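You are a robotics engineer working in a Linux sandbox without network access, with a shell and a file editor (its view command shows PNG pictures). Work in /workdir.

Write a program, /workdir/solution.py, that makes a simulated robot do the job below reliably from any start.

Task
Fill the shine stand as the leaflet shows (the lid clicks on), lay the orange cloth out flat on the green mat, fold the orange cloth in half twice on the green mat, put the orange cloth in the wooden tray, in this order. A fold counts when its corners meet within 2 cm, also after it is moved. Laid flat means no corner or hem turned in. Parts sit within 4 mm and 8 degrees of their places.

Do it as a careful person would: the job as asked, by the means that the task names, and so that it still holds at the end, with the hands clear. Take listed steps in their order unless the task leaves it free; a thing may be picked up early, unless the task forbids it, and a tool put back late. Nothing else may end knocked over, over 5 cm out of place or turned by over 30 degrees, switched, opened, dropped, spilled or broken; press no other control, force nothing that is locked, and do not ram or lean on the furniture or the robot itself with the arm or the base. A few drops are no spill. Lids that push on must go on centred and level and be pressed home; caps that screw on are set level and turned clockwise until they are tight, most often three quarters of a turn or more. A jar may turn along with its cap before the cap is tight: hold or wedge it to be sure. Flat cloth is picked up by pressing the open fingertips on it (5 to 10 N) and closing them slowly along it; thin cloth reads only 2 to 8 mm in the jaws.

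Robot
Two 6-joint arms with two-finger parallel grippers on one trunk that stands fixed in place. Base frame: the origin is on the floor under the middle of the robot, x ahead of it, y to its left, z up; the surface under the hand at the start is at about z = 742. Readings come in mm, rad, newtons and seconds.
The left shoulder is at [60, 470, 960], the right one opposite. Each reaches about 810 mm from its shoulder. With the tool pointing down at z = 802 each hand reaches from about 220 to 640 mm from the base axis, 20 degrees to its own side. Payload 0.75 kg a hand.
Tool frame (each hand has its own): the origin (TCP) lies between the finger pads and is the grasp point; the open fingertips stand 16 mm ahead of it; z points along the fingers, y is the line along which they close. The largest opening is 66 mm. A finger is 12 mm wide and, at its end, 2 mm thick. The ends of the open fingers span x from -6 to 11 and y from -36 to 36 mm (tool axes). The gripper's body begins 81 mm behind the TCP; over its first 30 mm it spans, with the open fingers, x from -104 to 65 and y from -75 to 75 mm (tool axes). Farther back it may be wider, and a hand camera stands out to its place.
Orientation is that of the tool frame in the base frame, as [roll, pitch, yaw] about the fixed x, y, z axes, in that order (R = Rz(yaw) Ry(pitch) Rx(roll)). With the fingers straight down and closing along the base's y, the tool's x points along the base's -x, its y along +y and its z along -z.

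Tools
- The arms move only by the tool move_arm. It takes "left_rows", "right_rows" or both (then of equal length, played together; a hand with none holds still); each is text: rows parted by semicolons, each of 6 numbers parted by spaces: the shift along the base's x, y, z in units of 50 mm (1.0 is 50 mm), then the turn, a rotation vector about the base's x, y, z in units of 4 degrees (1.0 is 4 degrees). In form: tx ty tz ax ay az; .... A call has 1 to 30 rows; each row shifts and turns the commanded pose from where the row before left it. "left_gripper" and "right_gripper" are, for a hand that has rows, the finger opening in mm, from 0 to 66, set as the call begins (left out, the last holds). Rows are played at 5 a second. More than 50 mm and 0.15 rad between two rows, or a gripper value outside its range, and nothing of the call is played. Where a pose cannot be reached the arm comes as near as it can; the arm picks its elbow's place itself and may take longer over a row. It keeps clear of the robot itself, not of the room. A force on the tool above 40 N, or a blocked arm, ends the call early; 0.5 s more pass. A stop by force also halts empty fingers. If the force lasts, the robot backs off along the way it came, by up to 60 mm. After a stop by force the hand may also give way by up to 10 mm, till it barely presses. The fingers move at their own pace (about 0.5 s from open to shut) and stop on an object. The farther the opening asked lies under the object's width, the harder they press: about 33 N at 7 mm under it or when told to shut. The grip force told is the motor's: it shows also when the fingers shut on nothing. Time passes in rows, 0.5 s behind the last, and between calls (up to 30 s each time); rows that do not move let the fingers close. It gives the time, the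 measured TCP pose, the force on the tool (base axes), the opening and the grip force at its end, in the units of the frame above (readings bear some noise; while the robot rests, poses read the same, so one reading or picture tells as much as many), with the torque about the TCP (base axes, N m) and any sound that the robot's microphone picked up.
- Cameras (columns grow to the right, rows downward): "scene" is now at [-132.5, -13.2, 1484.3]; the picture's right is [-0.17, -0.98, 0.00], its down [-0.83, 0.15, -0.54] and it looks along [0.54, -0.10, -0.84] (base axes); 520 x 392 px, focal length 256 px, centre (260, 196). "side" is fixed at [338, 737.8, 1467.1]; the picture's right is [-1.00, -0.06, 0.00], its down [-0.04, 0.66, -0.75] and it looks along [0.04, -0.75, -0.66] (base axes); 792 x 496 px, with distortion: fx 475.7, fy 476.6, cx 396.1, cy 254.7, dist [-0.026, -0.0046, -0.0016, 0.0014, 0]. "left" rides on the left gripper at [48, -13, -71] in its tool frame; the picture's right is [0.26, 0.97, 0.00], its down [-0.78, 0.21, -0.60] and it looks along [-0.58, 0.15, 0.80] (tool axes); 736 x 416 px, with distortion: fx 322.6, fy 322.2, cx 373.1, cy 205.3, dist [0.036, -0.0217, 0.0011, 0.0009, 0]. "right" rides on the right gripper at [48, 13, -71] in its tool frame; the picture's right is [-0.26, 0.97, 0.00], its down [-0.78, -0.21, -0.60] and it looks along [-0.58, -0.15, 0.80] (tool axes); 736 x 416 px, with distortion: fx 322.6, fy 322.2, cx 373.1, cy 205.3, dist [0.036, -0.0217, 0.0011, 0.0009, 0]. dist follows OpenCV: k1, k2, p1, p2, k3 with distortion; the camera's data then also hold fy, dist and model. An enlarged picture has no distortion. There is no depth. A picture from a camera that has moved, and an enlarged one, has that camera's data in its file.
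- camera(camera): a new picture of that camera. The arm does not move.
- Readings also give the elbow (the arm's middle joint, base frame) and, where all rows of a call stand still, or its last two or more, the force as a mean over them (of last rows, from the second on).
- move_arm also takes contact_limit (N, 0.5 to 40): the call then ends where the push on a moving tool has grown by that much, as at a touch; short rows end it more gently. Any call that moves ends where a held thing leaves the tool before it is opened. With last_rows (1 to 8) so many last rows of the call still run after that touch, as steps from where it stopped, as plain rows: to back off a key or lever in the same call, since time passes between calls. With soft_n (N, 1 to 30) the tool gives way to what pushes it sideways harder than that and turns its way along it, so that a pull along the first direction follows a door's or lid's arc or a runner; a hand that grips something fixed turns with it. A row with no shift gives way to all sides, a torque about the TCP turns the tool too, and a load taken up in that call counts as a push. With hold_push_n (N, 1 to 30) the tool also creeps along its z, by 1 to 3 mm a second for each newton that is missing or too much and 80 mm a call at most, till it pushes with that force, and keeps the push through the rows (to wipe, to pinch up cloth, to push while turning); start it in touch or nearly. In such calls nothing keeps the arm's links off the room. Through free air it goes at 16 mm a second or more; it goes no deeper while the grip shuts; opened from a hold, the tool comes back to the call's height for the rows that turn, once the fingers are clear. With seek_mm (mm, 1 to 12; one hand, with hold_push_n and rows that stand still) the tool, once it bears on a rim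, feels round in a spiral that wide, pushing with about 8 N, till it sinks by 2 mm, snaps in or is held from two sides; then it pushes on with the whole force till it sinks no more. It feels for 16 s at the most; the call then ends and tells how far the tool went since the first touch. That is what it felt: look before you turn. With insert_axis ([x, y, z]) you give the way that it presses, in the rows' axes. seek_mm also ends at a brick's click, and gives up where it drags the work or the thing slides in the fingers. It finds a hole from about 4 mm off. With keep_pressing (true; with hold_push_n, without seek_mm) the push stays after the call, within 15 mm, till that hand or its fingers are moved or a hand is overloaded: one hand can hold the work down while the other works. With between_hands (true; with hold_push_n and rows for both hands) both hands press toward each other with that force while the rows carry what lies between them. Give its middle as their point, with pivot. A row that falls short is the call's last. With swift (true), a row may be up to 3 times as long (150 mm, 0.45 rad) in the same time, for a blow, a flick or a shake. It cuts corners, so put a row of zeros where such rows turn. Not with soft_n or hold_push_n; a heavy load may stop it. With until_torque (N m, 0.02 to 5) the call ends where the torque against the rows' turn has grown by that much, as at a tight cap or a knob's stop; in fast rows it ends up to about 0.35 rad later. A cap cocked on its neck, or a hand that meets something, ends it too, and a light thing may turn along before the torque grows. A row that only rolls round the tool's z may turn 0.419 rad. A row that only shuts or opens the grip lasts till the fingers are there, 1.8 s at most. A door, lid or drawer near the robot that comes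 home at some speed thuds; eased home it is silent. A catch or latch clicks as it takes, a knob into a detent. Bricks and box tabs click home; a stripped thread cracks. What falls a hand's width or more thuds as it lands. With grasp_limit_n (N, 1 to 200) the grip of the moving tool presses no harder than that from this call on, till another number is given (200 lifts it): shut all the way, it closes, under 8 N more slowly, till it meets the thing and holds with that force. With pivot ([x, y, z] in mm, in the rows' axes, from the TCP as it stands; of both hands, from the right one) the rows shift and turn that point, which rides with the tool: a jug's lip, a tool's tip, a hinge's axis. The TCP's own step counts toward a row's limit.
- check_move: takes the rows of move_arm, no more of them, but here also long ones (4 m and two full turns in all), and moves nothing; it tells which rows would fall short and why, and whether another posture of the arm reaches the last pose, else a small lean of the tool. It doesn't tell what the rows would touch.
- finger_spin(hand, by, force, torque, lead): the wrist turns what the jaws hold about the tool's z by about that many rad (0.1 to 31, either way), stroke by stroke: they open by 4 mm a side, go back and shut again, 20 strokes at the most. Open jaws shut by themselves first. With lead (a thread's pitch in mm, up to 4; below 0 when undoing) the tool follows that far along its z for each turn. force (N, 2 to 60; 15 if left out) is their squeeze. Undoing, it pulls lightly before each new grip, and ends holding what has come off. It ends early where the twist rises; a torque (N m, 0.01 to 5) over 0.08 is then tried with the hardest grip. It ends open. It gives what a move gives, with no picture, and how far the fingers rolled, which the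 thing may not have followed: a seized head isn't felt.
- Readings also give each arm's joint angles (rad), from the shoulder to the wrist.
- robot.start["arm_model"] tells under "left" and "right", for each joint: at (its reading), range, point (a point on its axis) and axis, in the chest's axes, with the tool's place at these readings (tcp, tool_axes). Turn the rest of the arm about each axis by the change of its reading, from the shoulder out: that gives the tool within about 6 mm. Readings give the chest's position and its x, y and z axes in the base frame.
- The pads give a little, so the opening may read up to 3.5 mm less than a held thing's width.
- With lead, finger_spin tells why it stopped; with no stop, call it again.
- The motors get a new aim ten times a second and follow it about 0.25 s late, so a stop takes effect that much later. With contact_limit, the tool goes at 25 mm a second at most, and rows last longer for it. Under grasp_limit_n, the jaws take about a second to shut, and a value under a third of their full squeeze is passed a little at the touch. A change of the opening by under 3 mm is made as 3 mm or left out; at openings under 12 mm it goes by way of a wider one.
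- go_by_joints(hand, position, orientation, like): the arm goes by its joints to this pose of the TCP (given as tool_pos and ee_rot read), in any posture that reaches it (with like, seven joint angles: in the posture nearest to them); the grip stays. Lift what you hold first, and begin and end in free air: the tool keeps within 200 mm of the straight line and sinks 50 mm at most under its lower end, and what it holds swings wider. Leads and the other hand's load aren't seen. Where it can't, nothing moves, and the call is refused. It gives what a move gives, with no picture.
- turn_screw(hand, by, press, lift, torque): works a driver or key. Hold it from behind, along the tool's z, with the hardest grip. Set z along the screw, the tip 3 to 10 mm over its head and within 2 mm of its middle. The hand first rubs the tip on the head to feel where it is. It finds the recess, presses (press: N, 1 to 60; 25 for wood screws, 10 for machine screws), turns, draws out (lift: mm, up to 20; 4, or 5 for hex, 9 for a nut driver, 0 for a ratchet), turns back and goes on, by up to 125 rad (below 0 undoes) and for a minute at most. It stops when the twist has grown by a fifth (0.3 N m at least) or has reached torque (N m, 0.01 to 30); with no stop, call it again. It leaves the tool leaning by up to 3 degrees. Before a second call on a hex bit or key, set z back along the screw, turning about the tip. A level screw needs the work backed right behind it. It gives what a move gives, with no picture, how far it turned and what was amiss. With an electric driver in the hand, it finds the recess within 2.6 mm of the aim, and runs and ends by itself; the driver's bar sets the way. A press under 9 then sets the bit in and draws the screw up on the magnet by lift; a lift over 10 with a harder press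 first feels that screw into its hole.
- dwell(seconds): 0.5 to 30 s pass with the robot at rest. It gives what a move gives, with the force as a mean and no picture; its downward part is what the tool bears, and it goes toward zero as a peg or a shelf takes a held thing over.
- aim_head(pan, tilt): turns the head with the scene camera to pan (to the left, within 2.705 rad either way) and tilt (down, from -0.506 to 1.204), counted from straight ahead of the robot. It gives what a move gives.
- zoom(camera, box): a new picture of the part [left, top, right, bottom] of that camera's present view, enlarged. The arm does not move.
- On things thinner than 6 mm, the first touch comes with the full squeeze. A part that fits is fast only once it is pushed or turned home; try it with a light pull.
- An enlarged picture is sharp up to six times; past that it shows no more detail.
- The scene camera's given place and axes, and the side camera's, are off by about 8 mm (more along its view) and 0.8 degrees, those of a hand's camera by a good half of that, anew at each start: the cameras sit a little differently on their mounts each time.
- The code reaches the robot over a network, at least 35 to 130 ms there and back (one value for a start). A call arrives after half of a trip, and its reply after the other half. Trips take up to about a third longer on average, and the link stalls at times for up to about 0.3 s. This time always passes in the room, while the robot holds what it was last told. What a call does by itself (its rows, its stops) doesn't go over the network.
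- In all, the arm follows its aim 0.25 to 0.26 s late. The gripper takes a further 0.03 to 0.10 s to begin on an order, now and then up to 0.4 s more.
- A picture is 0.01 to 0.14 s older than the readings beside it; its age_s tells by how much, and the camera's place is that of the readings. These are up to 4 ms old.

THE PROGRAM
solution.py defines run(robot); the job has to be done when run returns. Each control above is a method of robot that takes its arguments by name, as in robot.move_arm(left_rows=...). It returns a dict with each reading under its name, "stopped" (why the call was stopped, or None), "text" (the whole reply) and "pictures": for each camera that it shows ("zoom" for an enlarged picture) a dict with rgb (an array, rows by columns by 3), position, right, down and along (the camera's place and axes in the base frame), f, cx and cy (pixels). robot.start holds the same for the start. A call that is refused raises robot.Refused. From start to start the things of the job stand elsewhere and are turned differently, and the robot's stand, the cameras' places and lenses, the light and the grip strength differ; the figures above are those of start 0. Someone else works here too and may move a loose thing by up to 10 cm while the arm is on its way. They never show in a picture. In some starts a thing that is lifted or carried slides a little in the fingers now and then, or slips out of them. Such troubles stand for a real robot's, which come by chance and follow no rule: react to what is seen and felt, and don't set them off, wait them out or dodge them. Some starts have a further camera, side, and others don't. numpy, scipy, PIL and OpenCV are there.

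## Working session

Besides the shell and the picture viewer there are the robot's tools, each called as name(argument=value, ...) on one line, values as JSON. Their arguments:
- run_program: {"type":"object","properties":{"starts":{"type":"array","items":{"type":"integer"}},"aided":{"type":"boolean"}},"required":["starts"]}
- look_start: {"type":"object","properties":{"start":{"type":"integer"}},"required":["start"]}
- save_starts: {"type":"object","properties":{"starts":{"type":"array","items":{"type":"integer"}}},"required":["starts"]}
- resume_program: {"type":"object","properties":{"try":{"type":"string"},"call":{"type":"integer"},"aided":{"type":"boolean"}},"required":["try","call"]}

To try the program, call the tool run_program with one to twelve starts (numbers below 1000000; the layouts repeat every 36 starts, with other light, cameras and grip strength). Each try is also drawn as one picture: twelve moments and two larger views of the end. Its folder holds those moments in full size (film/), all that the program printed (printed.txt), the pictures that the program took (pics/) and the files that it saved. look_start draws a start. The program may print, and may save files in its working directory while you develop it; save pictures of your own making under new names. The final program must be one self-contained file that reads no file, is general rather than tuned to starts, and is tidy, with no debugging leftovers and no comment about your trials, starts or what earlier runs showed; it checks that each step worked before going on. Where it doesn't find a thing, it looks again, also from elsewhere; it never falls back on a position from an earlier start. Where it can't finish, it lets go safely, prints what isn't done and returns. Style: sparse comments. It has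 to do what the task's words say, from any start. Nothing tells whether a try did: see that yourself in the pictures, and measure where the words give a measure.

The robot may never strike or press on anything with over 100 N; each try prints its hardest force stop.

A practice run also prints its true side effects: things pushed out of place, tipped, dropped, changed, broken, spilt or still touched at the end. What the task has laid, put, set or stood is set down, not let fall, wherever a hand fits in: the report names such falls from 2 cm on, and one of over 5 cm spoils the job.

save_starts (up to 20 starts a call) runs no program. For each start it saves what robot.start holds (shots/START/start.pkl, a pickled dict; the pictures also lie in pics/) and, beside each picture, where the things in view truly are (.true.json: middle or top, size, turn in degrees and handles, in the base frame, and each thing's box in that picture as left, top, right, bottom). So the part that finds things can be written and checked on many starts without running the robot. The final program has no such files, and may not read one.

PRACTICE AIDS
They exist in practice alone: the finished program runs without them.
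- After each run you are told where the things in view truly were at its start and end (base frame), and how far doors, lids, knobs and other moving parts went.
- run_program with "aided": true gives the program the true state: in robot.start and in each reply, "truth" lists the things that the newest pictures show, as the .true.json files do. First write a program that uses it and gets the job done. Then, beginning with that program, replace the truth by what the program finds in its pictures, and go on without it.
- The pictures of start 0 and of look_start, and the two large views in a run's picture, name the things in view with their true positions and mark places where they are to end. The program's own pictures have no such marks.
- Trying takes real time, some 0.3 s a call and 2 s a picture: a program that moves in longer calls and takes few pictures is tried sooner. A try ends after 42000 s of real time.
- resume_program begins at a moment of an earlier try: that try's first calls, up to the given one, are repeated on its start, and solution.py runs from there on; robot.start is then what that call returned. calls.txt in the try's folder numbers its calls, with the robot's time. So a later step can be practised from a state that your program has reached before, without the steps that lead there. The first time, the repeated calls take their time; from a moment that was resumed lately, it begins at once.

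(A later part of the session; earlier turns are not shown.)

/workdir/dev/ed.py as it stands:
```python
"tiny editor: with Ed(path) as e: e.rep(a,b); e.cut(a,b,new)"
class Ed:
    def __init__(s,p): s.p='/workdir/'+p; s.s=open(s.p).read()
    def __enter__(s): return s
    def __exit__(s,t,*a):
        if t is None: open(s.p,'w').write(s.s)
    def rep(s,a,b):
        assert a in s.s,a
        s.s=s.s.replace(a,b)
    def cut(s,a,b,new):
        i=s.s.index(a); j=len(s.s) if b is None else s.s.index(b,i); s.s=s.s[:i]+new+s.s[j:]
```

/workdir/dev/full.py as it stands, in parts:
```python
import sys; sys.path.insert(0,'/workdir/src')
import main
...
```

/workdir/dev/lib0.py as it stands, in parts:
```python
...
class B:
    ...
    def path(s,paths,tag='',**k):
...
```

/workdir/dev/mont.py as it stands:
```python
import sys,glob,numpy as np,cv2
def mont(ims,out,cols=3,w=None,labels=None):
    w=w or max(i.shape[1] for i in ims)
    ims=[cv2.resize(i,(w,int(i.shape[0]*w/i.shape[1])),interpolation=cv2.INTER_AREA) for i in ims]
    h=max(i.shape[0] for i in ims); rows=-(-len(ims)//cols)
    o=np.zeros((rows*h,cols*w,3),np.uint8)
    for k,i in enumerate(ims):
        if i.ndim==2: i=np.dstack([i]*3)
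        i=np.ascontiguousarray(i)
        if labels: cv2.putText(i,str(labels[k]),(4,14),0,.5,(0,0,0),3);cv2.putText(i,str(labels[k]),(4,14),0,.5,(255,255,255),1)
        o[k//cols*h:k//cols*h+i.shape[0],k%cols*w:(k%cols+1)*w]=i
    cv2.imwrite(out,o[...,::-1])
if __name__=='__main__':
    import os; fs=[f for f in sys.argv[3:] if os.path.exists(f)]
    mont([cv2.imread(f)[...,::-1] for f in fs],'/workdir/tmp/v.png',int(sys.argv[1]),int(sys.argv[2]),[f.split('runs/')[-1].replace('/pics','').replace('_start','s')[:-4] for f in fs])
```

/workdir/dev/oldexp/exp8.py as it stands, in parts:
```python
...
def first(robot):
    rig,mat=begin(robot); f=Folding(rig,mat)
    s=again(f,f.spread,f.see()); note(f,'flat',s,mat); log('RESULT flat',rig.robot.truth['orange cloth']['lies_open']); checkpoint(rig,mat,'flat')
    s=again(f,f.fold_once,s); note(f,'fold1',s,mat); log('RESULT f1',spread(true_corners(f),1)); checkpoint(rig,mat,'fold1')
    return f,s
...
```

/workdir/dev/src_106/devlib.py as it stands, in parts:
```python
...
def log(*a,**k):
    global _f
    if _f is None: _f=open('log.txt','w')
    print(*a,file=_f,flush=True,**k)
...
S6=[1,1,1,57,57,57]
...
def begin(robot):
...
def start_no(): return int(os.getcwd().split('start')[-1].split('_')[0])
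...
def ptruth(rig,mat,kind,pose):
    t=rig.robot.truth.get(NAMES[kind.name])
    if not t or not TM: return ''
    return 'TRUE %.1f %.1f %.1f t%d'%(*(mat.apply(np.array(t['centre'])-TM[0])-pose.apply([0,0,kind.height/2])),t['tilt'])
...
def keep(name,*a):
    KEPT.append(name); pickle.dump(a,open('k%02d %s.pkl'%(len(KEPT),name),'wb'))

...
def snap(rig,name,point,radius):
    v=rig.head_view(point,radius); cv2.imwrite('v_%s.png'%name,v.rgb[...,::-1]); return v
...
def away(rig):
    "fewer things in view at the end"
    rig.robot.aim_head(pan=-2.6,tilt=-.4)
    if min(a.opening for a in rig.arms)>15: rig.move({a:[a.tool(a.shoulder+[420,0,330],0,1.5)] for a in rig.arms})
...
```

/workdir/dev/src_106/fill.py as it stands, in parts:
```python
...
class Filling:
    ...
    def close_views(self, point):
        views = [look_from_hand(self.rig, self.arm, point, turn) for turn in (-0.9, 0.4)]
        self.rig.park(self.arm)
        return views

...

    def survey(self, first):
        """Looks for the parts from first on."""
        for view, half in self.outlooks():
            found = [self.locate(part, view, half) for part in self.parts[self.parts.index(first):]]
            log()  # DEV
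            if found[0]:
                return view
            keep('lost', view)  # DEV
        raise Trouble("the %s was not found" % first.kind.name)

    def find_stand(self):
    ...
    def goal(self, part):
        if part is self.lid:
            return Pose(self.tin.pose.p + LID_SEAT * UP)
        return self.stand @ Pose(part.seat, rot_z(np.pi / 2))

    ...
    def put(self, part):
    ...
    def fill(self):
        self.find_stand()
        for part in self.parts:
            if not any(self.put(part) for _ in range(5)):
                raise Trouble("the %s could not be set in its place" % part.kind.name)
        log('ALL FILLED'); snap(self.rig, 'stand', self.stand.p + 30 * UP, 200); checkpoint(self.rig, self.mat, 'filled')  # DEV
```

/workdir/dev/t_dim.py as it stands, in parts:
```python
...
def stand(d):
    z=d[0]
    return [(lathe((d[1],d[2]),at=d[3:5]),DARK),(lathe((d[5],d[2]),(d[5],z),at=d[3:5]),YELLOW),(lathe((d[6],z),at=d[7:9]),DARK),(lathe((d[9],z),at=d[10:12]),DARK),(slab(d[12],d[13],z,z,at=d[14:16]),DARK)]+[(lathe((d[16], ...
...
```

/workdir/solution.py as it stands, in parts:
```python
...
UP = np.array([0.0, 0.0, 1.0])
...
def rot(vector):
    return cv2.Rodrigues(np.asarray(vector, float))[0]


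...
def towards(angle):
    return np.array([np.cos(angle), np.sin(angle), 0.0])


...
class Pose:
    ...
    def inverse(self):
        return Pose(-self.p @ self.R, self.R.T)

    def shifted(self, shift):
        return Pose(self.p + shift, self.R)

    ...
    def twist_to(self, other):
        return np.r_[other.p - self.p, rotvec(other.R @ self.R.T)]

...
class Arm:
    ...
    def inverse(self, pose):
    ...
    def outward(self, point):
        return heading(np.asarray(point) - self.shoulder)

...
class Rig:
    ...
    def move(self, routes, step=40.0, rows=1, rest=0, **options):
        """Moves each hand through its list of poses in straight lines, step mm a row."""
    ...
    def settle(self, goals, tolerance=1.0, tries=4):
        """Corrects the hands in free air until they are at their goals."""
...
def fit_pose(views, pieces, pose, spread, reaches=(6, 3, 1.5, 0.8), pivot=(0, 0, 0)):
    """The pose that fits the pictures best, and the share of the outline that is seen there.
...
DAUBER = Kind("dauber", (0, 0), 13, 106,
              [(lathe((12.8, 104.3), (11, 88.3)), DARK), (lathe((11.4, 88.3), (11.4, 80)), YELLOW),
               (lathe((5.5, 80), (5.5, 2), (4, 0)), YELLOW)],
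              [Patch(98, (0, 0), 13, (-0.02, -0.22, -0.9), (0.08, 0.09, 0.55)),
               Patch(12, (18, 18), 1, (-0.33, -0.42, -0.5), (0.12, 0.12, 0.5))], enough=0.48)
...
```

```bash
cd /workdir && PYTHONPATH=dev python3 - <<'EOF'
from ed import Ed
with Ed('src/fill.py') as e:
    e.rep('''    def survey(self, first):
''','''    def locate_in_bush(self, overview):
        """Finds the dauber where it has slid into the bush or sticks in it halfway."""
        part = self.dauber
        seat = self.goal(part)
        views = self.close_views(seat.p + DAUBER.height * UP) + [overview]
        pose, support = max((fit_pose(views, DAUBER.pieces, seat.shifted(rise * UP), [0.5, 0.5, 5, 0.1, 0.1, 0],
                                      (14, 9, 6, 3, 1.5), (part.depth - rise) * UP) for rise in (0, 10, 20)),
                            key=lambda fit: fit[1])
        log('  in bush', round(support, 2), seat.twist_to(pose) * S6, ptruth(self.rig, self.mat, part.kind, pose))  # DEV
        keep('bush', views, seat, pose)  # DEV
        if support > 0.45:
            part.pose = pose
        return support > 0.45

    def survey(self, first):
''')
    e.rep('''            if found[0]:
                return view
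''','''            if found[0] or (first is self.dauber and first.pose and self.locate_in_bush(view)):
                return view
''')
EOF
ls cache | tr '\n' ' '; cat > dev/stub_bush.py <<'EOF'
import sys; sys.path.insert(0,'/workdir/src')
from fill import *
# Practice only: lets go of the dauber at the bush's mouth, to rehearse what follows a slip there.
CASES={0:(3,0,0),1:(-4,0.13,0),2:(-6,0.1,1.6),3:(-4,0.15,3.1),4:(-8,0.1,-1.6),5:(-3,0.18,0.8)}
def run(robot):
    rig,mat=begin(robot); f=Filling(rig,mat); f.find_stand()
    h,lean,az=CASES[start_no()%6]; orig=f.insert; n=[0]; arm=rig.left
    def insert(tool,depth):
        n[0]+=1
        if n[0]>1: return orig(tool,depth)
        tool=tool.shifted(-0.8*towards(arm.outward(tool.p)))
        rig.move({arm:[tool.shifted((depth+4)*UP)]},step=5,rest=1); rig.settle({arm:tool.shifted((depth+3)*UP)},1.0,2)
        t=tool.shifted((depth+h)*UP); rig.move({arm:[t]},step=2,rest=1,free=False)
        P=Pose(f.goal(f.dauber).p+depth*UP); t=P@Pose([0,0,0],rot(lean*towards(az)))@P.inverse()@t
        rig.move({arm:[t]},step=3,rest=1,free=False)
        rig.move({arm:[t]},grip=40,rest=2,free=False)
        rig.move({arm:[t.shifted(40*UP)]},rest=1,free=False); rig.move({arm:[arm.aim]},grip=0,rest=2,free=False)
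        snap(rig,'dropped',P.p+30*UP,140); log('dropped',ptruth(rig,mat,DAUBER,f.goal(f.dauber)))
        return False
    f.insert=insert
    for k in range(5):
        try: ok=f.put(f.dauber)
        except Trouble as e: log('TROUBLE',e); break
        log('PUT',k,ok)
        if ok: break
    snap(rig,'stand',f.stand.p+30*UP,200); away(rig)
EOF
cp dev/stub_bush.py solution.py
```

```text
0.pkl 1.pkl 10.pkl 11.pkl 12.pkl 13.pkl 14.pkl 15.pkl 16.pkl 17.pkl 2.pkl 3.pkl 39.pkl 4.pkl 5.pkl 6.pkl 7.pkl 8.pkl 9.pkl 
```

run_program(starts=[0,1,2,3,4,5,837], aided=true)

```text
start 0: the program ran to its end; ended at 104 s after 75 calls; force stops 0; side effects: none; picture: runs/108_start0/film.png
truly, at the start (base frame, mm): small wax tin middle [300.0, 303.0, 754.0], turned -103.0 degrees; white lotion bottle middle [324.0, 372.0, 775.0], turned -62.0 degrees; red shine brush middle [318.0, 179.0, 755.0], turned 57.0 degrees; dauber middle [405.0, 330.0, 797.0], turned -90.0 degrees; blue tin lid middle [480.0, 353.0, 745.0], turned -23.0 degrees; orange cloth middle [514.0, -100.0, 753.0], its own corners [[633.0, -42.0, 745.0], [636.0, -200.0, 743.0], [414.0, -211.0, 743.0], [396.0, 55.0, 743.0]], 52% lying open; green mat top [495.0, -100.0, 742.0], turned -90.0 degrees; wooden tray top [465.0, -450.0, 745.0], turned -90.0 degrees; steel shank middle [355.0, 450.0, 762.0], turned 0.0 degrees
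truly, at the end (base frame, mm): small wax tin middle [300.0, 303.0, 754.0], turned -103.0 degrees; white lotion bottle middle [324.0, 372.0, 775.0], turned -62.0 degrees; red shine brush middle [318.0, 179.0, 755.0], turned 57.0 degrees; dauber middle [556.0, 159.0, 801.0], turned -88.0 degrees; blue tin lid middle [480.0, 353.0, 745.0], turned -23.0 degrees; orange cloth middle [514.0, -100.0, 753.0], its own corners [[633.0, -42.0, 745.0], [636.0, -200.0, 743.0], [414.0, -211.0, 743.0], [396.0, 55.0, 743.0]], 52% lying open; wooden tray top [465.0, -450.0, 745.0], turned -90.0 degrees

start 1: the program ran to its end; ended at 90 s after 66 calls; force stops 0; side effects: none; picture: runs/108_start1/film.png
truly, at the start (base frame, mm): small wax tin middle [241.0, 160.0, 754.0], turned 138.0 degrees; white lotion bottle middle [260.0, 334.0, 775.0], turned 57.0 degrees; red shine brush middle [347.0, 161.0, 756.0], turned 128.0 degrees; dauber middle [355.0, 330.0, 797.0], turned -90.0 degrees; blue tin lid middle [252.0, 263.0, 745.0], turned 96.0 degrees; orange cloth middle [457.0, -59.0, 753.0], its own corners [[545.0, 43.0, 744.0], [607.0, -102.0, 743.0], [417.0, -199.0, 743.0], [280.0, 29.0, 743.0]], 52% lying open; green mat top [445.0, -100.0, 742.0], turned -90.0 degrees; wooden tray top [415.0, -450.0, 745.0], turned -90.0 degrees; cork filler middle [410.0, 450.0, 762.0], turned 0.0 degrees; steel shank middle [305.0, 450.0, 762.0], turned 0.0 degrees; dark heel lift middle [410.0, 541.0, 763.0], turned -90.0 degrees; steel toe plate middle [516.0, 538.0, 761.0], turned -90.0 degrees; pale heel lift middle [305.0, 541.0, 763.0], turned -90.0 degrees; pale heel lift middle [410.0, 636.0, 763.0], turned -90.0 degrees; ribbed top piece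 middle [515.0, 636.0, 763.0], turned -90.0 degrees; dark heel lift middle [305.0, 636.0, 763.0], turned -90.0 degrees
truly, at the end (base frame, mm): small wax tin middle [241.0, 160.0, 754.0], turned 138.0 degrees; white lotion bottle middle [260.0, 334.0, 775.0], turned 57.0 degrees; red shine brush middle [347.0, 161.0, 756.0], turned 128.0 degrees; dauber middle [507.0, 159.0, 801.0], turned -106.0 degrees; blue tin lid middle [252.0, 263.0, 745.0], turned 96.0 degrees; orange cloth middle [457.0, -59.0, 753.0], its own corners [[545.0, 43.0, 744.0], [607.0, -102.0, 743.0], [417.0, -199.0, 743.0], [280.0, 29.0, 743.0]], 52% lying open; green mat top [445.0, -100.0, 742.0], turned -90.0 degrees; wooden tray top [415.0, -450.0, 745.0], turned -90.0 degrees

start 2: the program ran to its end; ended at 103 s after 73 calls; force stops 0; side effects: none; picture: runs/108_start2/film.png
truly, at the start (base frame, mm): small wax tin middle [346.0, 220.0, 754.0], turned -91.0 degrees; white lotion bottle middle [277.0, 337.0, 775.0], turned 16.0 degrees; red shine brush middle [412.0, 205.0, 755.0], turned -93.0 degrees; dauber middle [405.0, 330.0, 797.0], turned -90.0 degrees; blue tin lid middle [487.0, 374.0, 745.0], turned 3.0 degrees; orange cloth middle [465.0, -57.0, 753.0], its own corners [[538.0, 55.0, 744.0], [622.0, -76.0, 743.0], [438.0, -206.0, 743.0], [276.0, 5.0, 743.0]], 52% lying open; green mat top [495.0, -100.0, 742.0], turned -90.0 degrees; wooden tray top [465.0, -450.0, 745.0], turned -90.0 degrees; steel shank middle [355.0, 450.0, 762.0], turned 0.0 degrees; cork filler middle [460.0, 450.0, 762.0], turned 0.0 degrees
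truly, at the end (base frame, mm): small wax tin middle [346.0, 220.0, 754.0], turned -91.0 degrees; red shine brush middle [412.0, 205.0, 755.0], turned -93.0 degrees; dauber middle [556.0, 158.0, 801.0], turned -129.0 degrees; blue tin lid middle [487.0, 374.0, 745.0], turned 3.0 degrees; orange cloth middle [465.0, -57.0, 753.0], its own corners [[538.0, 55.0, 744.0], [622.0, -76.0, 743.0], [438.0, -206.0, 743.0], [276.0, 5.0, 743.0]], 52% lying open; green mat top [495.0, -100.0, 742.0], turned -90.0 degrees; wooden tray top [465.0, -450.0, 745.0], turned -90.0 degrees

start 3: the program ran to its end; ended at 144 s after 93 calls; force stops 0; side effects: none; picture: runs/108_start3/film.png
truly, at the start (base frame, mm): small wax tin middle [305.0, 183.0, 754.0], turned 148.0 degrees; white lotion bottle middle [502.0, 366.0, 775.0], turned 154.0 degrees; red shine brush middle [406.0, 233.0, 755.0], turned -81.0 degrees; dauber middle [405.0, 330.0, 797.0], turned -90.0 degrees; blue tin lid middle [332.0, 305.0, 745.0], turned -2.0 degrees; orange cloth middle [461.0, -102.0, 753.0], its own corners [[550.0, -2.0, 744.0], [613.0, -147.0, 743.0], [410.0, -242.0, 743.0], [287.0, -8.0, 743.0]], 52% lying open; green mat top [495.0, -100.0, 742.0], turned -90.0 degrees; wooden tray top [465.0, -450.0, 745.0], turned -90.0 degrees; steel shank middle [355.0, 450.0, 762.0], turned 0.0 degrees; cork filler middle [460.0, 450.0, 762.0], turned 0.0 degrees; pale heel lift middle [355.0, 541.0, 763.0], turned -90.0 degrees; dark heel lift middle [460.0, 541.0, 763.0], turned -90.0 degrees
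truly, at the end (base frame, mm): small wax tin middle [305.0, 183.0, 754.0], turned 148.0 degrees; white lotion bottle middle [502.0, 366.0, 775.0], turned 154.0 degrees; red shine brush middle [406.0, 233.0, 755.0], turned -81.0 degrees; dauber middle [555.0, 159.0, 801.0], turned -114.0 degrees; blue tin lid middle [332.0, 305.0, 745.0], turned -2.0 degrees; orange cloth middle [461.0, -102.0, 753.0], its own corners [[550.0, -2.0, 744.0], [613.0, -147.0, 743.0], [410.0, -242.0, 743.0], [287.0, -8.0, 743.0]], 52% lying open; green mat top [495.0, -100.0, 742.0], turned -90.0 degrees; wooden tray top [465.0, -450.0, 745.0], turned -90.0 degrees

start 4: the program ran to its end; ended at 105 s after 70 calls; force stops 0; side effects: none; picture: runs/108_start4/film.png
truly, at the start (base frame, mm): small wax tin middle [480.0, 358.0, 754.0], turned 55.0 degrees; white lotion bottle middle [297.0, 305.0, 775.0], turned -129.0 degrees; red shine brush middle [370.0, 193.0, 755.0], turned 87.0 degrees; dauber middle [405.0, 330.0, 797.0], turned -90.0 degrees; blue tin lid middle [298.0, 380.0, 745.0], turned 7.0 degrees; orange cloth middle [519.0, -73.0, 753.0], its own corners [[587.0, 42.0, 745.0], [676.0, -89.0, 743.0], [500.0, -219.0, 743.0], [331.0, -14.0, 743.0]], 52% lying open; green mat top [495.0, -100.0, 742.0], turned -90.0 degrees; wooden tray top [465.0, -450.0, 745.0], turned -90.0 degrees; cork filler middle [460.0, 450.0, 762.0], turned 0.0 degrees; steel shank middle [355.0, 450.0, 762.0], turned 0.0 degrees; dark heel lift middle [460.0, 541.0, 763.0], turned -90.0 degrees; pale heel lift middle [355.0, 541.0, 763.0], turned -90.0 degrees; steel toe plate middle [566.0, 538.0, 761.0], turned -90.0 degrees
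truly, at the end (base frame, mm): small wax tin middle [480.0, 358.0, 754.0], turned 55.0 degrees; white lotion bottle middle [297.0, 305.0, 775.0], turned -129.0 degrees; red shine brush middle [370.0, 193.0, 755.0], turned 87.0 degrees; dauber middle [555.0, 159.0, 801.0], turned -114.0 degrees; blue tin lid middle [298.0, 380.0, 745.0], turned 7.0 degrees; orange cloth middle [519.0, -73.0, 753.0], its own corners [[587.0, 42.0, 745.0], [676.0, -89.0, 743.0], [500.0, -219.0, 743.0], [331.0, -14.0, 743.0]], 52% lying open; green mat top [495.0, -100.0, 742.0], turned -90.0 degrees

start 5: the program ran to its end; ended at 125 s after 78 calls; force stops 0; side effects: none; picture: runs/108_start5/film.png
truly, at the start (base frame, mm): small wax tin middle [346.0, 110.0, 754.0], turned 154.0 degrees; white lotion bottle middle [350.0, 237.0, 775.0], turned -147.0 degrees; red shine brush middle [446.0, 107.0, 756.0], turned 115.0 degrees; dauber middle [455.0, 280.0, 797.0], turned -90.0 degrees; blue tin lid middle [590.0, 302.0, 745.0], turned -35.0 degrees; orange cloth middle [527.0, -128.0, 753.0], its own corners [[588.0, -11.0, 744.0], [685.0, -136.0, 743.0], [512.0, -275.0, 743.0], [336.0, -83.0, 743.0]], 51% lying open; green mat top [545.0, -150.0, 742.0], turned -90.0 degrees; wooden tray top [515.0, -500.0, 745.0], turned -90.0 degrees; steel shank middle [405.0, 400.0, 762.0], turned 0.0 degrees; cork filler middle [510.0, 400.0, 762.0], turned 0.0 degrees; pale heel lift middle [405.0, 491.0, 763.0], turned -90.0 degrees
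truly, at the end (base frame, mm): small wax tin middle [346.0, 110.0, 754.0], turned 154.0 degrees; white lotion bottle middle [350.0, 237.0, 775.0], turned -147.0 degrees; red shine brush middle [446.0, 107.0, 756.0], turned 115.0 degrees; dauber middle [608.0, 109.0, 801.0], turned -89.0 degrees; blue tin lid middle [590.0, 302.0, 745.0], turned -35.0 degrees; orange cloth middle [527.0, -128.0, 753.0], its own corners [[588.0, -11.0, 744.0], [685.0, -136.0, 743.0], [512.0, -275.0, 743.0], [336.0, -83.0, 743.0]], 51% lying open; green mat top [545.0, -150.0, 742.0], turned -90.0 degrees; wooden tray top [515.0, -500.0, 745.0], turned -90.0 degrees

start 837: the program ran to its end; ended at 139 s after 99 calls; force stops 0; side effects: none; picture: runs/108_start837/film.png
truly, at the start (base frame, mm): small wax tin middle [344.0, 170.0, 754.0], turned -172.0 degrees; white lotion bottle middle [506.0, 380.0, 775.0], turned -176.0 degrees; red shine brush middle [409.0, 196.0, 755.0], turned -93.0 degrees; dauber middle [405.0, 330.0, 797.0], turned -90.0 degrees; blue tin lid middle [342.0, 270.0, 745.0], turned 82.0 degrees; orange cloth middle [488.0, -37.0, 753.0], its own corners [[560.0, 77.0, 744.0], [645.0, -59.0, 743.0], [465.0, -181.0, 743.0], [301.0, 25.0, 743.0]], 52% lying open; green mat top [495.0, -100.0, 742.0], turned -90.0 degrees; wooden tray top [465.0, -450.0, 745.0], turned -90.0 degrees; steel shank middle [355.0, 450.0, 762.0], turned 0.0 degrees
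truly, at the end (base frame, mm): small wax tin middle [344.0, 170.0, 754.0], turned -172.0 degrees; white lotion bottle middle [506.0, 380.0, 775.0], turned -176.0 degrees; red shine brush middle [409.0, 196.0, 755.0], turned -93.0 degrees; dauber middle [556.0, 159.0, 801.0], turned -115.0 degrees; blue tin lid middle [342.0, 270.0, 745.0], turned 82.0 degrees; orange cloth middle [488.0, -37.0, 753.0], its own corners [[560.0, 77.0, 744.0], [645.0, -59.0, 743.0], [465.0, -181.0, 743.0], [301.0, 25.0, 743.0]], 52% lying open; green mat top [495.0, -100.0, 742.0], turned -90.0 degrees; wooden tray top [465.0, -450.0, 745.0], turned -90.0 degrees
```

```bash
cd /workdir && cp dev/solution_106.py solution.py; for s in 0 1 2 3 4 5 837; do echo "== $s"; sed -n '/dropped/,$p' runs/108_start$s/log.txt | cut -c1-170; done; python3 dev/mont.py 4 480 runs/108_start*/v_dropped.png
```

```text
== 0
dropped TRUE 0.7 -0.3 0.0 t1
PUT 0 False
    dauber 0.13
  in bush 0.55 [ 5.2  8.2 -0.5  4.9 -3.5  0. ] TRUE -3.2 -3.9 0.8 t1
plan dauber [15. 12. 12.  0. 16.]
lean 0
  near 0.38 [-0.1  0.1  0.4] TRUE -3.1 -4.0 0.4 t1
PUT 1 False
    dauber 0.66
plan dauber [15. 12. 12.  0. 16.]
lean 0
  near 0.37 [-0.3  0.5  0.4] TRUE -3.0 -4.4 0.3 t1
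  askew 0.55 [ 6.6 -2.6  0.6 -1.7 -4.1 -0.5] TRUE -6.2 -2.9 0.4 t1
  shut 52 l -4.0 -1.3 -5.5 F0 -2 2 o23.0
  in hand 0.83 [-0.4  0.8 -0.8] [ 3.9  5.2 -0. ] TRUE -0.7 -0.2 -0.2 t7
  in hand 0.84 [ 0.2  0.  -0.5] [ 0.  -0.1 -0. ] TRUE -0.6 -0.5 -0.1 t1
  down 26.4 64 l 0.1 0.3 0.9 F1 0 2 o22.6
  down 21.5 65 l -0.0 0.3 -0.4 F0 0 1 o22.6
  down 0.1 66 l 0.3 0.2 1.6 F-1 1 4 o23.0
  placed 1.0 [ 0.3  0.2 -1. ] [-0.3  0.3  0. ] TRUE -0.3 -0.4 0.0 t0
PUT 2 True
== 1
dropped TRUE 1.3 -1.9 0.0 t3
TEXT sing 36 left q4 1.33 span 602 [('withdraw', 198), ('put', 360)]
PUT 0 False
    dauber 0.0
  in bush 0.56 [ 5.8  9.6  0.4  7.5 -1.8  0. ] TRUE -2.9 -4.6 0.1 t3
plan dauber [17. 12. 12.  0.  0.]
lean 0
  near 0.49 [ 0.2 -0.  -0. ] TRUE -3.1 -4.6 0.1 t3
  shut 48 l -1.6 -1.6 -1.5 F-2 0 6 o23.0
  in hand 0.86 [0.2 0.9 0.2] [ 3.4 -1.   0. ] TRUE 0.3 -0.3 0.1 t3
  down 24.7 55 l 0.9 0.7 -0.8 F-2 1 1 o22.7
  down 20.9 56 l 0.9 0.8 0.7 F1 -1 1 o22.7
  down -0.6 57 l 0.6 1.0 0.9 F-4 3 4 o22.7
  placed 0.99 [ 0.6  0.3 -0.3] [-0.4  0.6 -0. ] TRUE 1.3 0.1 0.0 t0
PUT 1 True
== 2
dropped TRUE 2.3 0.7 0.0 t4
TEXT sing 34 left q4 1.70 span 611 [('put', 354), ('run', 22)]
TEXT sing 36 left q4 1.26 span 618 [('withdraw', 198), ('put', 360)]
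PUT 0 False
    dauber 0.25
  in bush 0.48 [ -5.1 -10.2   1.1  -7.9   5.6  -0. ] TRUE 2.3 3.7 -0.4 t4
plan dauber [14. 12. 12.  0. 16.]
lean 0
  near 0.39 [ 0.4 -0.1 -1.2] TRUE 1.9 3.7 0.8 t4
PUT 1 False
    dauber 0.5
plan dauber [14. 12. 12.  0. 16.]
lean 0
  near 0.33 [ 0.   0.1 -1.1] TRUE 2.0 3.7 0.7 t4
  askew 0.5 [-0.2  0.1 -0.4  0.  -0.1  0. ] TRUE 2.3 3.7 -0.0 t4
  shut 54 l -0.3 1.6 -0.1 F-4 3 3 o23.7
  in hand 0.87 [-1.4 -0.2  1.5] [-2.  -1.8 -0. ] TRUE -0.4 -0.7 1.3 t2
  down 26.3 62 l -0.2 0.3 0.8 F0 0 2 o22.9
  down 21.9 63 l -0.2 0.4 0.1 F2 -1 2 o22.9
  down -1.0 64 l -0.2 0.2 0.5 F1 0 5 o22.9
  placed 0.97 [ 0.1 -0.6 -0.3] [0.6 0.1 0. ] TRUE 0.3 -1.3 0.0 t1
PUT 2 True
== 3
dropped TRUE -0.5 2.3 0.0 t3
PUT 0 False
    dauber 0.0
  in bush 0.47 [ -4.8 -11.8   2.4  -9.7   2.4   0. ] TRUE 2.1 5.1 -1.6 t3
plan dauber [15. 12. 11.  0.  8.]
lean 0
  near 0.38 [ 0.7  0.6 -0.8] TRUE 1.4 4.5 -0.7 t3
PUT 1 False
    dauber 0.26
  in bush 0.46 [ -4.8 -11.9   2.5  -9.8   2.3  -0. ] TRUE 2.2 5.1 -1.6 t3
plan dauber [15. 12. 11.  0.  8.]
lean 0
  near 0.36 [ 0.9  0.4 -1.1] TRUE 1.3 4.7 -0.5 t3
  askew 0.5 [ 4.6  0.9 -0.2  0.4 -2.6  0.4] TRUE 0.1 4.5 -1.5 t3
  shut 57 l -0.0 1.3 0.2 F-1 2 3 o23.7
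  in hand 0.42 [-2.8  0.   7.2] [ 2.   4.7 -0. ] TRUE 4.3 4.1 -0.1 t7
  down 29.3 65 l 0.9 0.7 3.8 F1 1 6 o23.7
  stir 66 l 2.7 0.9 7.2 F7 -5 3 o23.4
  down 28.8 67 l 3.2 0.7 4.4 F5 -2 7 o23.1
  stir 68 l 3.1 0.3 7.0 F7 -5 3 o23.1
  down 28.3 69 l 2.8 0.7 4.6 F-7 6 3 o23.1
  stir 70 l 1.2 -1.7 7.0 F6 -5 1 o23.1
  down 27.8 71 l 1.9 -1.6 4.6 F-7 5 2 o23.1
  stir 72 l 2.0 0.5 6.9 F8 -5 3 o23.1
  down 26.9 73 l 1.5 0.9 4.3 F-7 5 3 o23.1
  in hand 0.83 [-0.5 -1.  -2.6] [-2.9 -0.7  0. ] TRUE -0.5 0.0 -0.0 t3
  down 26.4 81 l -0.4 -0.3 0.9 F1 -1 2 o23.1
  down 23.7 82 l -0.5 -0.3 1.8 F1 -1 2 o23.1
  down 20.8 83 l -0.5 -0.4 1.6 F2 -1 3 o23.1
  down -0.3 84 l -0.6 -0.5 1.2 F1 0 5 o23.1
  placed 1.0 [-0.3  0.3 -0.3] [-0.3 -0.3  0. ] TRUE -1.5 0.3 0.0 t0
PUT 2 True
== 4
dropped TRUE 0.5 1.1 0.0 t3
PUT 0 False
    dauber 0.16
  in bush 0.5 [-6.5 -8.8  1.1 -6.4  5.2  0. ] TRUE 2.1 3.9 -0.5 t3
plan dauber [15. 12. 12.  0. 16.]
lean 0
  near 0.38 [ 1.   0.5 -0.8] TRUE 1.1 3.4 0.3 t3
PUT 1 False
    dauber 0.49
plan dauber [15. 12. 12.  0. 16.]
lean 0
  near 0.4 [ 0.6  0.  -0.5] TRUE 1.2 3.7 0.0 t3
  askew 0.5 [ 0.6  2.  -0.8  1.2  0.1 -0.1] TRUE 1.2 2.8 0.2 t3
  shut 52 l -0.6 1.8 -3.0 F1 0 2 o23.0
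  in hand 0.79 [-0.2 -0.3  8.3] [-1.7 -2.6  0. ] TRUE -0.3 0.5 -0.1 t2
  down 24.8 59 l 0.5 -0.7 -0.7 F2 -1 3 o23.1
  down 19.7 60 l 1.0 -1.0 -0.6 F0 -1 2 o23.1
  down -0.4 61 l 1.3 -0.8 1.1 F0 0 6 o23.1
  placed 1.0 [-0.9 -0.  -0.3] [ 0.  -0.9  0. ] TRUE -1.5 0.1 0.0 t1
PUT 2 True
== 5
dropped TRUE 1.2 0.1 0.0 t3
TEXT sing 34 left q4 1.51 span 641 [('put', 354), ('run', 22)]
TEXT sing 36 left q4 0.87 span 647 [('withdraw', 198), ('put', 360)]
STOPPED 37 stopped in row 18 (left hand): the arm was blocked; the commanded pose is now the measured one
STOPPED 39 stopped in row 22 (left hand): the arm was blocked; the commanded pose is now the measured one
PUT 0 False
    dauber 0.0
TEXT sing 41 left q4 1.22 span 599 [('look_from_hand', 147), ('close_views', 54)]
TEXT 42 left hand out of reach, approached as far as the arm can: row 1 (row 1: joint 3, 5 at its end (1 is at the shoulder); short by 15.0 mm and 0.087 rad)
STOPPED 47 stopped in row 12 (left hand): the arm was blocked; the commanded pose is now the measured one
  in bush 0.46 [ 0.2 -5.9  0.1 -3.3  2.3  0. ] TRUE -1.1 2.9 -0.0 t3
plan dauber [12. 12. 12.  0. 34.]
lean 0
TEXT 49 left hand out of reach, approached as far as the arm can: row 1 (row 1: joint 3, 5 at its end (1 is at the shoulder); short by 7.0 mm and 0.07 rad)
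TEXT sing 50 left q4 1.44 span 626 [('withdraw', 198), ('put', 345)]
STOPPED 51 stopped in row 12 (left hand): the arm was blocked; the commanded pose is now the measured one
STOPPED 53 stopped in row 10 (left hand): the arm was blocked; the commanded pose is now the measured one
PUT 1 False
    dauber 0.53
plan dauber [12. 12. 12.  0. 34.]
lean 0
STOPPED 56 stopped in row 24 (left hand): the arm was blocked; the commanded pose is now the measured one
TEXT sing 57 left q4 0.86 span 619 [('withdraw', 198), ('put', 345)]
STOPPED 58 stopped in row 16 (left hand): the arm was blocked; the commanded pose is now the measured one
TEXT 60 left hand out of reach, approached as far as the arm can: row 1 (row 1: joint 3, 5 at its end (1 is at the shoulder); short by 32.0 mm and 0.105 rad)
PUT 2 False
    dauber 0.51
plan dauber [12. 12. 12.  0. 34.]
lean 0
STOPPED 63 stopped in row 22 (left hand): the arm was blocked; the commanded pose is now the measured one
TEXT sing 64 left q4 0.86 span 620 [('withdraw', 198), ('put', 345)]
STOPPED 65 stopped in row 16 (left hand): the arm was blocked; the commanded pose is now the measured one
TEXT sing 66 left q4 0.86 span 599 [('withdraw', 199), ('put', 345)]
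TEXT 67 left hand out of reach, approached as far as the arm can: row 1 (row 1: joint 3, 5 at its end (1 is at the shoulder); short by 29.0 mm and 0.07 rad)
PUT 3 False
    dauber 0.52
plan dauber [12. 12. 12.  0. 34.]
lean 0
STOPPED 70 stopped in row 22 (left hand): the arm was blocked; the commanded pose is now the measured one
TEXT sing 71 left q4 0.86 span 619 [('withdraw', 198), ('put', 345)]
STOPPED 72 stopped in row 16 (left hand): the arm was blocked; the commanded pose is now the measured one
TEXT 74 left hand out of reach, approached as far as the arm can: row 1 (row 1: joint 3, 5 at its end (1 is at the shoulder); short by 35.0 mm and 0.105 rad)
PUT 4 False
== 837
dropped TRUE -0.5 -0.8 0.0 t0
PUT 0 False
    dauber 0.0
  in bush 0.49 [-6.1 -7.1  0.8 -3.9  3.8  0. ] TRUE 2.1 2.6 -0.6 t0
plan dauber [15. 12. 12.  0. 16.]
lean 0
  near 0.43 [ 0.7 -0.2 -1.1] TRUE 1.4 2.8 0.6 t0
PUT 1 False
    dauber 0.51
plan dauber [15. 12. 12.  0. 16.]
lean 0
  near 0.4 [ 1.  -0.6 -1.2] TRUE 1.3 3.1 0.6 t0
  askew 0.57 [-10.9   6.5   1.    3.9   6.9  -0.7] TRUE 6.8 -0.3 -0.9 t0
  shut 76 l 0.8 2.7 -2.9 F1 0 4 o22.9
  in hand 0.84 [-0.7 -0.5 -0.2] [ -2.6 -10.4   0. ] TRUE -0.3 0.2 -0.1 t10
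  in hand 0.92 [-0.3 -0.   0.2] [-0.2  0.3 -0. ] TRUE -0.2 -0.2 -0.4 t1
  down 23.8 88 l 0.3 0.4 -1.7 F1 0 2 o22.7
  down 17.7 89 l 0.4 0.1 -1.7 F0 0 2 o22.7
  down 0.2 90 l 0.9 0.0 1.7 F0 -1 8 o22.7
  placed 0.99 [ 0.2 -0.2 -0.2] [0.2 0.2 0. ] TRUE -0.5 0.2 0.0 t0
PUT 2 True
```

View /workdir/tmp/v.png

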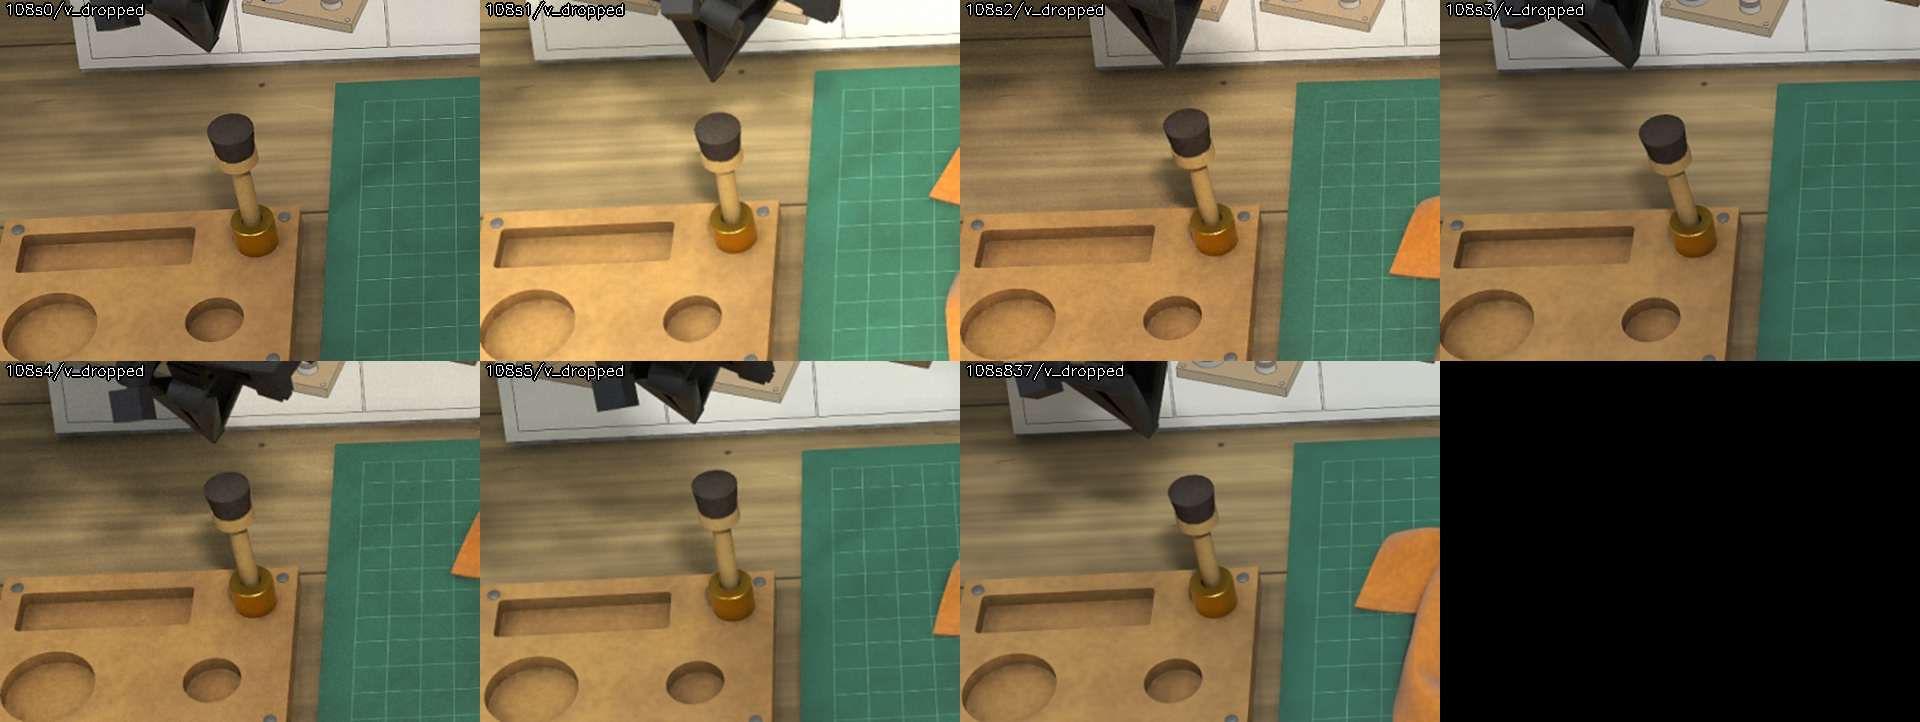

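```bash
cd /workdir && cp runs/108_start837/cal.pkl cache/837.pkl; ls runs/108_start5 runs/108_start5/film; sed -n 28,50p runs/108_start5/calls.txt; sed -n '1,/dropped/p' runs/108_start5/log.txt | cut -c1-170
```

```text
runs/108_start5:
calls.txt
film
film.png
k01 dauber near.pkl
k02 dauber held.pkl
k03 bush.pkl
log.txt
pics
printed.txt
solution.py
v_dropped.png
v_stand.png

runs/108_start5/film:
00_0s.png
01_14s.png
02_27s.png
03_32s.png
04_47s.png
05_61s.png
06_71s.png
07_83s.png
08_97s.png
09_102s.png
10_117s.png
11_125s.png
28 34.7 s move_arm
29 36.7 s move_arm
30 38.1 s move_arm
31 39.0 s move_arm
32 40.4 s move_arm
33 40.4 s zoom
34 40.5 s zoom
35 42.5 s move_arm
36 42.5 s camera
37 47.2 s move_arm
38 48.3 s go_by_joints
39 54.1 s move_arm
40 55.2 s go_by_joints
41 55.2 s zoom
42 56.5 s move_arm
43 57.5 s go_by_joints
44 57.6 s camera
45 60.6 s move_arm
46 60.6 s camera
47 64.6 s move_arm
48 65.7 s go_by_joints
49 66.8 s move_arm
50 67.8 s go_by_joints
    dauber 0.71
stand 0.81 [ 25.3 325.2  -2. ] [ 26.1 325.2  -2. ] 0.12
    dauber 0.69
plan dauber [12. 12. 11.  0. 28.]
lean 0
  near 0.68 [1.3 0.2 0.8] TRUE -1.3 -0.3 -0.8 t0
  shut 20 l 0.2 0.4 0.8 F-2 0 5 o22.8
  in hand 0.85 [ 0.5  0.4 -0.2] [ 0.2 -1.7 -0.1] TRUE -0.7 -0.7 -0.7 t1
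TEXT sing 28 left q4 0.99 span 623 [('insert', 15), ('put', 348)]
TEXT sing 29 left q4 1.43 span 623 [('insert', 16), ('put', 348)]
TEXT sing 30 left q4 1.49 span 631 [('insert', 17), ('put', 348)]
TEXT sing 31 left q4 1.49 span 631 [('insert', 17), ('put', 348)]
dropped TRUE 1.2 0.1 0.0 t3
```

View /workdir/runs/108_start5/film.png

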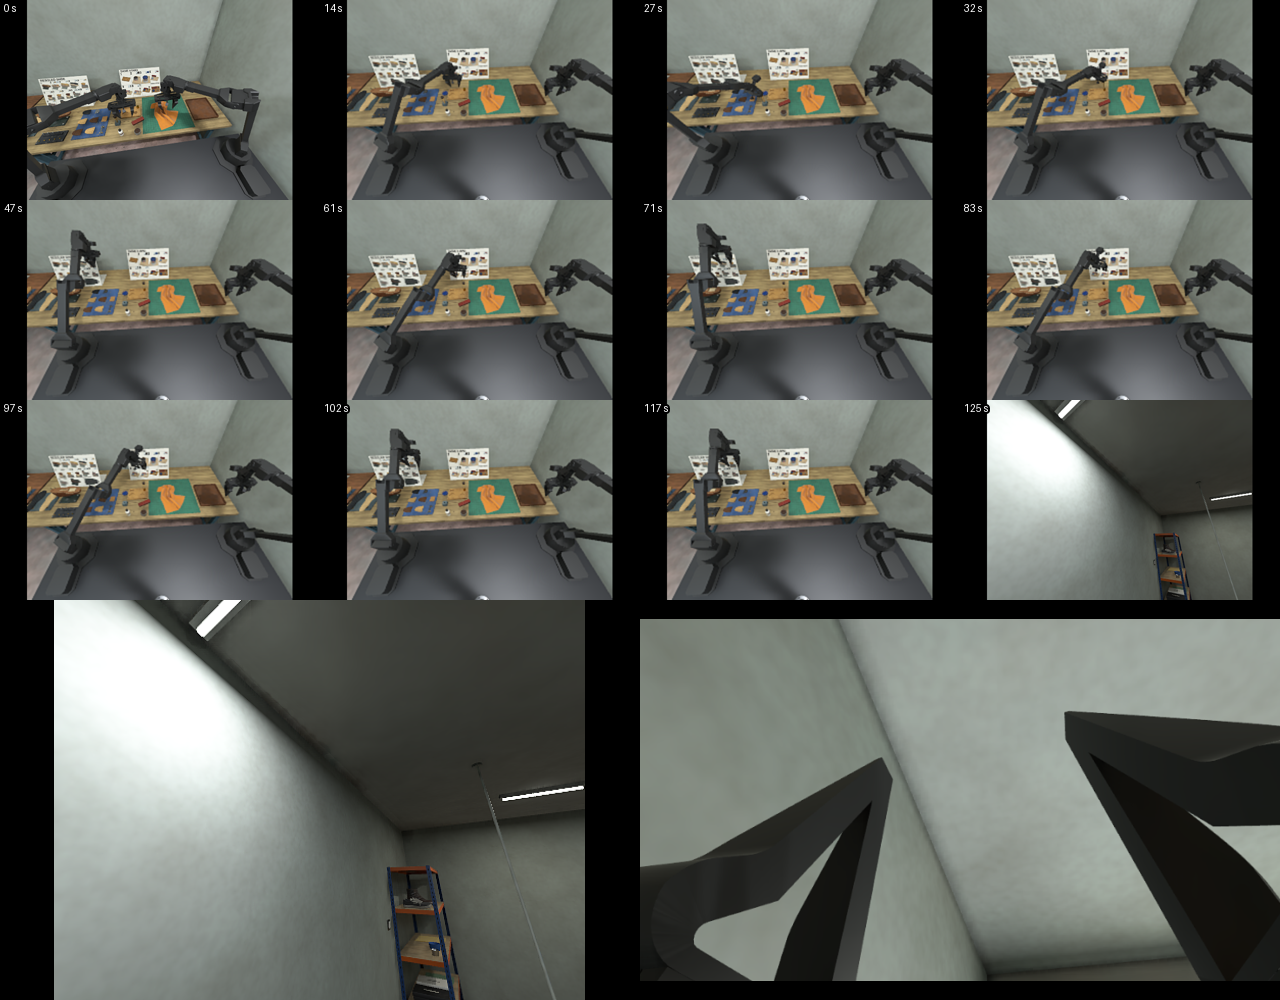

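```bash
cd /workdir && for r in 095 096 097 098 099 100 101 102 103 104 105; do grep -h "TEXT sing" runs/${r}_start*/log.txt 2>/dev/null | awk '$8>598' | sed "s/^/$r /" ; done | cut -c1-150 | tail -40; echo; grep -l "blocked" runs/09*/log.txt runs/10*/log.txt; grep -n "rig.play\|rig.move\|rig.jump" src/cloth.py | wc -l
```

```text
095 TEXT sing 86 left q4 1.45 span 622 [('travel', 154), ('take', 172)]
095 TEXT sing 166 left q4 0.28 span 601 [('spread', 227), ('attempt', 170)]
095 TEXT sing 185 left q4 0.34 span 602 [('spread', 227), ('attempt', 170)]
095 TEXT sing 88 left q4 1.46 span 623 [('travel', 154), ('take', 172)]
095 TEXT sing 84 left q4 1.46 span 621 [('travel', 154), ('take', 172)]
095 TEXT sing 89 left q4 1.46 span 622 [('travel', 154), ('take', 172)]
095 TEXT sing 167 left q4 0.28 span 600 [('spread', 227), ('attempt', 170)]
095 TEXT sing 60 left q4 1.04 span 603 [('travel', 154), ('take', 172)]
095 TEXT sing 161 left q4 0.28 span 601 [('spread', 227), ('attempt', 170)]
095 TEXT sing 88 left q4 1.46 span 622 [('travel', 154), ('take', 172)]
095 TEXT sing 165 left q4 0.32 span 603 [('spread', 227), ('attempt', 170)]
095 TEXT sing 166 left q4 0.24 span 599 [('spread', 228), ('attempt', 170)]
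100 TEXT sing 214 left q4 0.31 span 602 [('spread', 231), ('attempt', 170)]
100 TEXT sing 156 left q4 0.30 span 600 [('spread', 231), ('attempt', 170)]
100 TEXT sing 206 left q4 0.30 span 600 [('spread', 231), ('attempt', 170)]
100 TEXT sing 376 left q4 0.30 span 600 [('spread', 231), ('attempt', 176)]
100 TEXT sing 377 left q4 0.23 span 599 [('spread', 232), ('attempt', 176)]
100 TEXT sing 507 left q4 0.30 span 600 [('spread', 231), ('attempt', 170)]
100 TEXT sing 169 left q4 0.28 span 600 [('spread', 231), ('attempt', 170)]
100 TEXT sing 158 left q4 0.28 span 599 [('spread', 231), ('attempt', 170)]
100 TEXT sing 209 left q4 0.28 span 599 [('spread', 231), ('attempt', 170)]
100 TEXT sing 264 left q4 0.28 span 599 [('spread', 231), ('attempt', 170)]
100 TEXT sing 308 left q4 0.28 span 599 [('spread', 231), ('attempt', 170)]
100 TEXT sing 164 left q4 0.30 span 603 [('spread', 231), ('attempt', 170)]
100 TEXT sing 212 left q4 0.31 span 603 [('spread', 231), ('attempt', 170)]
100 TEXT sing 168 left q4 0.27 span 600 [('spread', 231), ('attempt', 170)]
102 TEXT sing 198 left q4 0.29 span 599 [('spread', 232), ('attempt', 170)]
103 TEXT sing 164 left q4 0.29 span 599 [('spread', 232), ('attempt', 170)]
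104 TEXT sing 39 left q4 0.26 span 599 [('spread', 232), ('attempt', 170)]
104 TEXT sing 37 left q4 0.30 span 599 [('spread', 232), ('attempt', 170)]
104 TEXT sing 39 left q4 0.29 span 599 [('spread', 232), ('attempt', 170)]

runs/108_start5/log.txt
6
```

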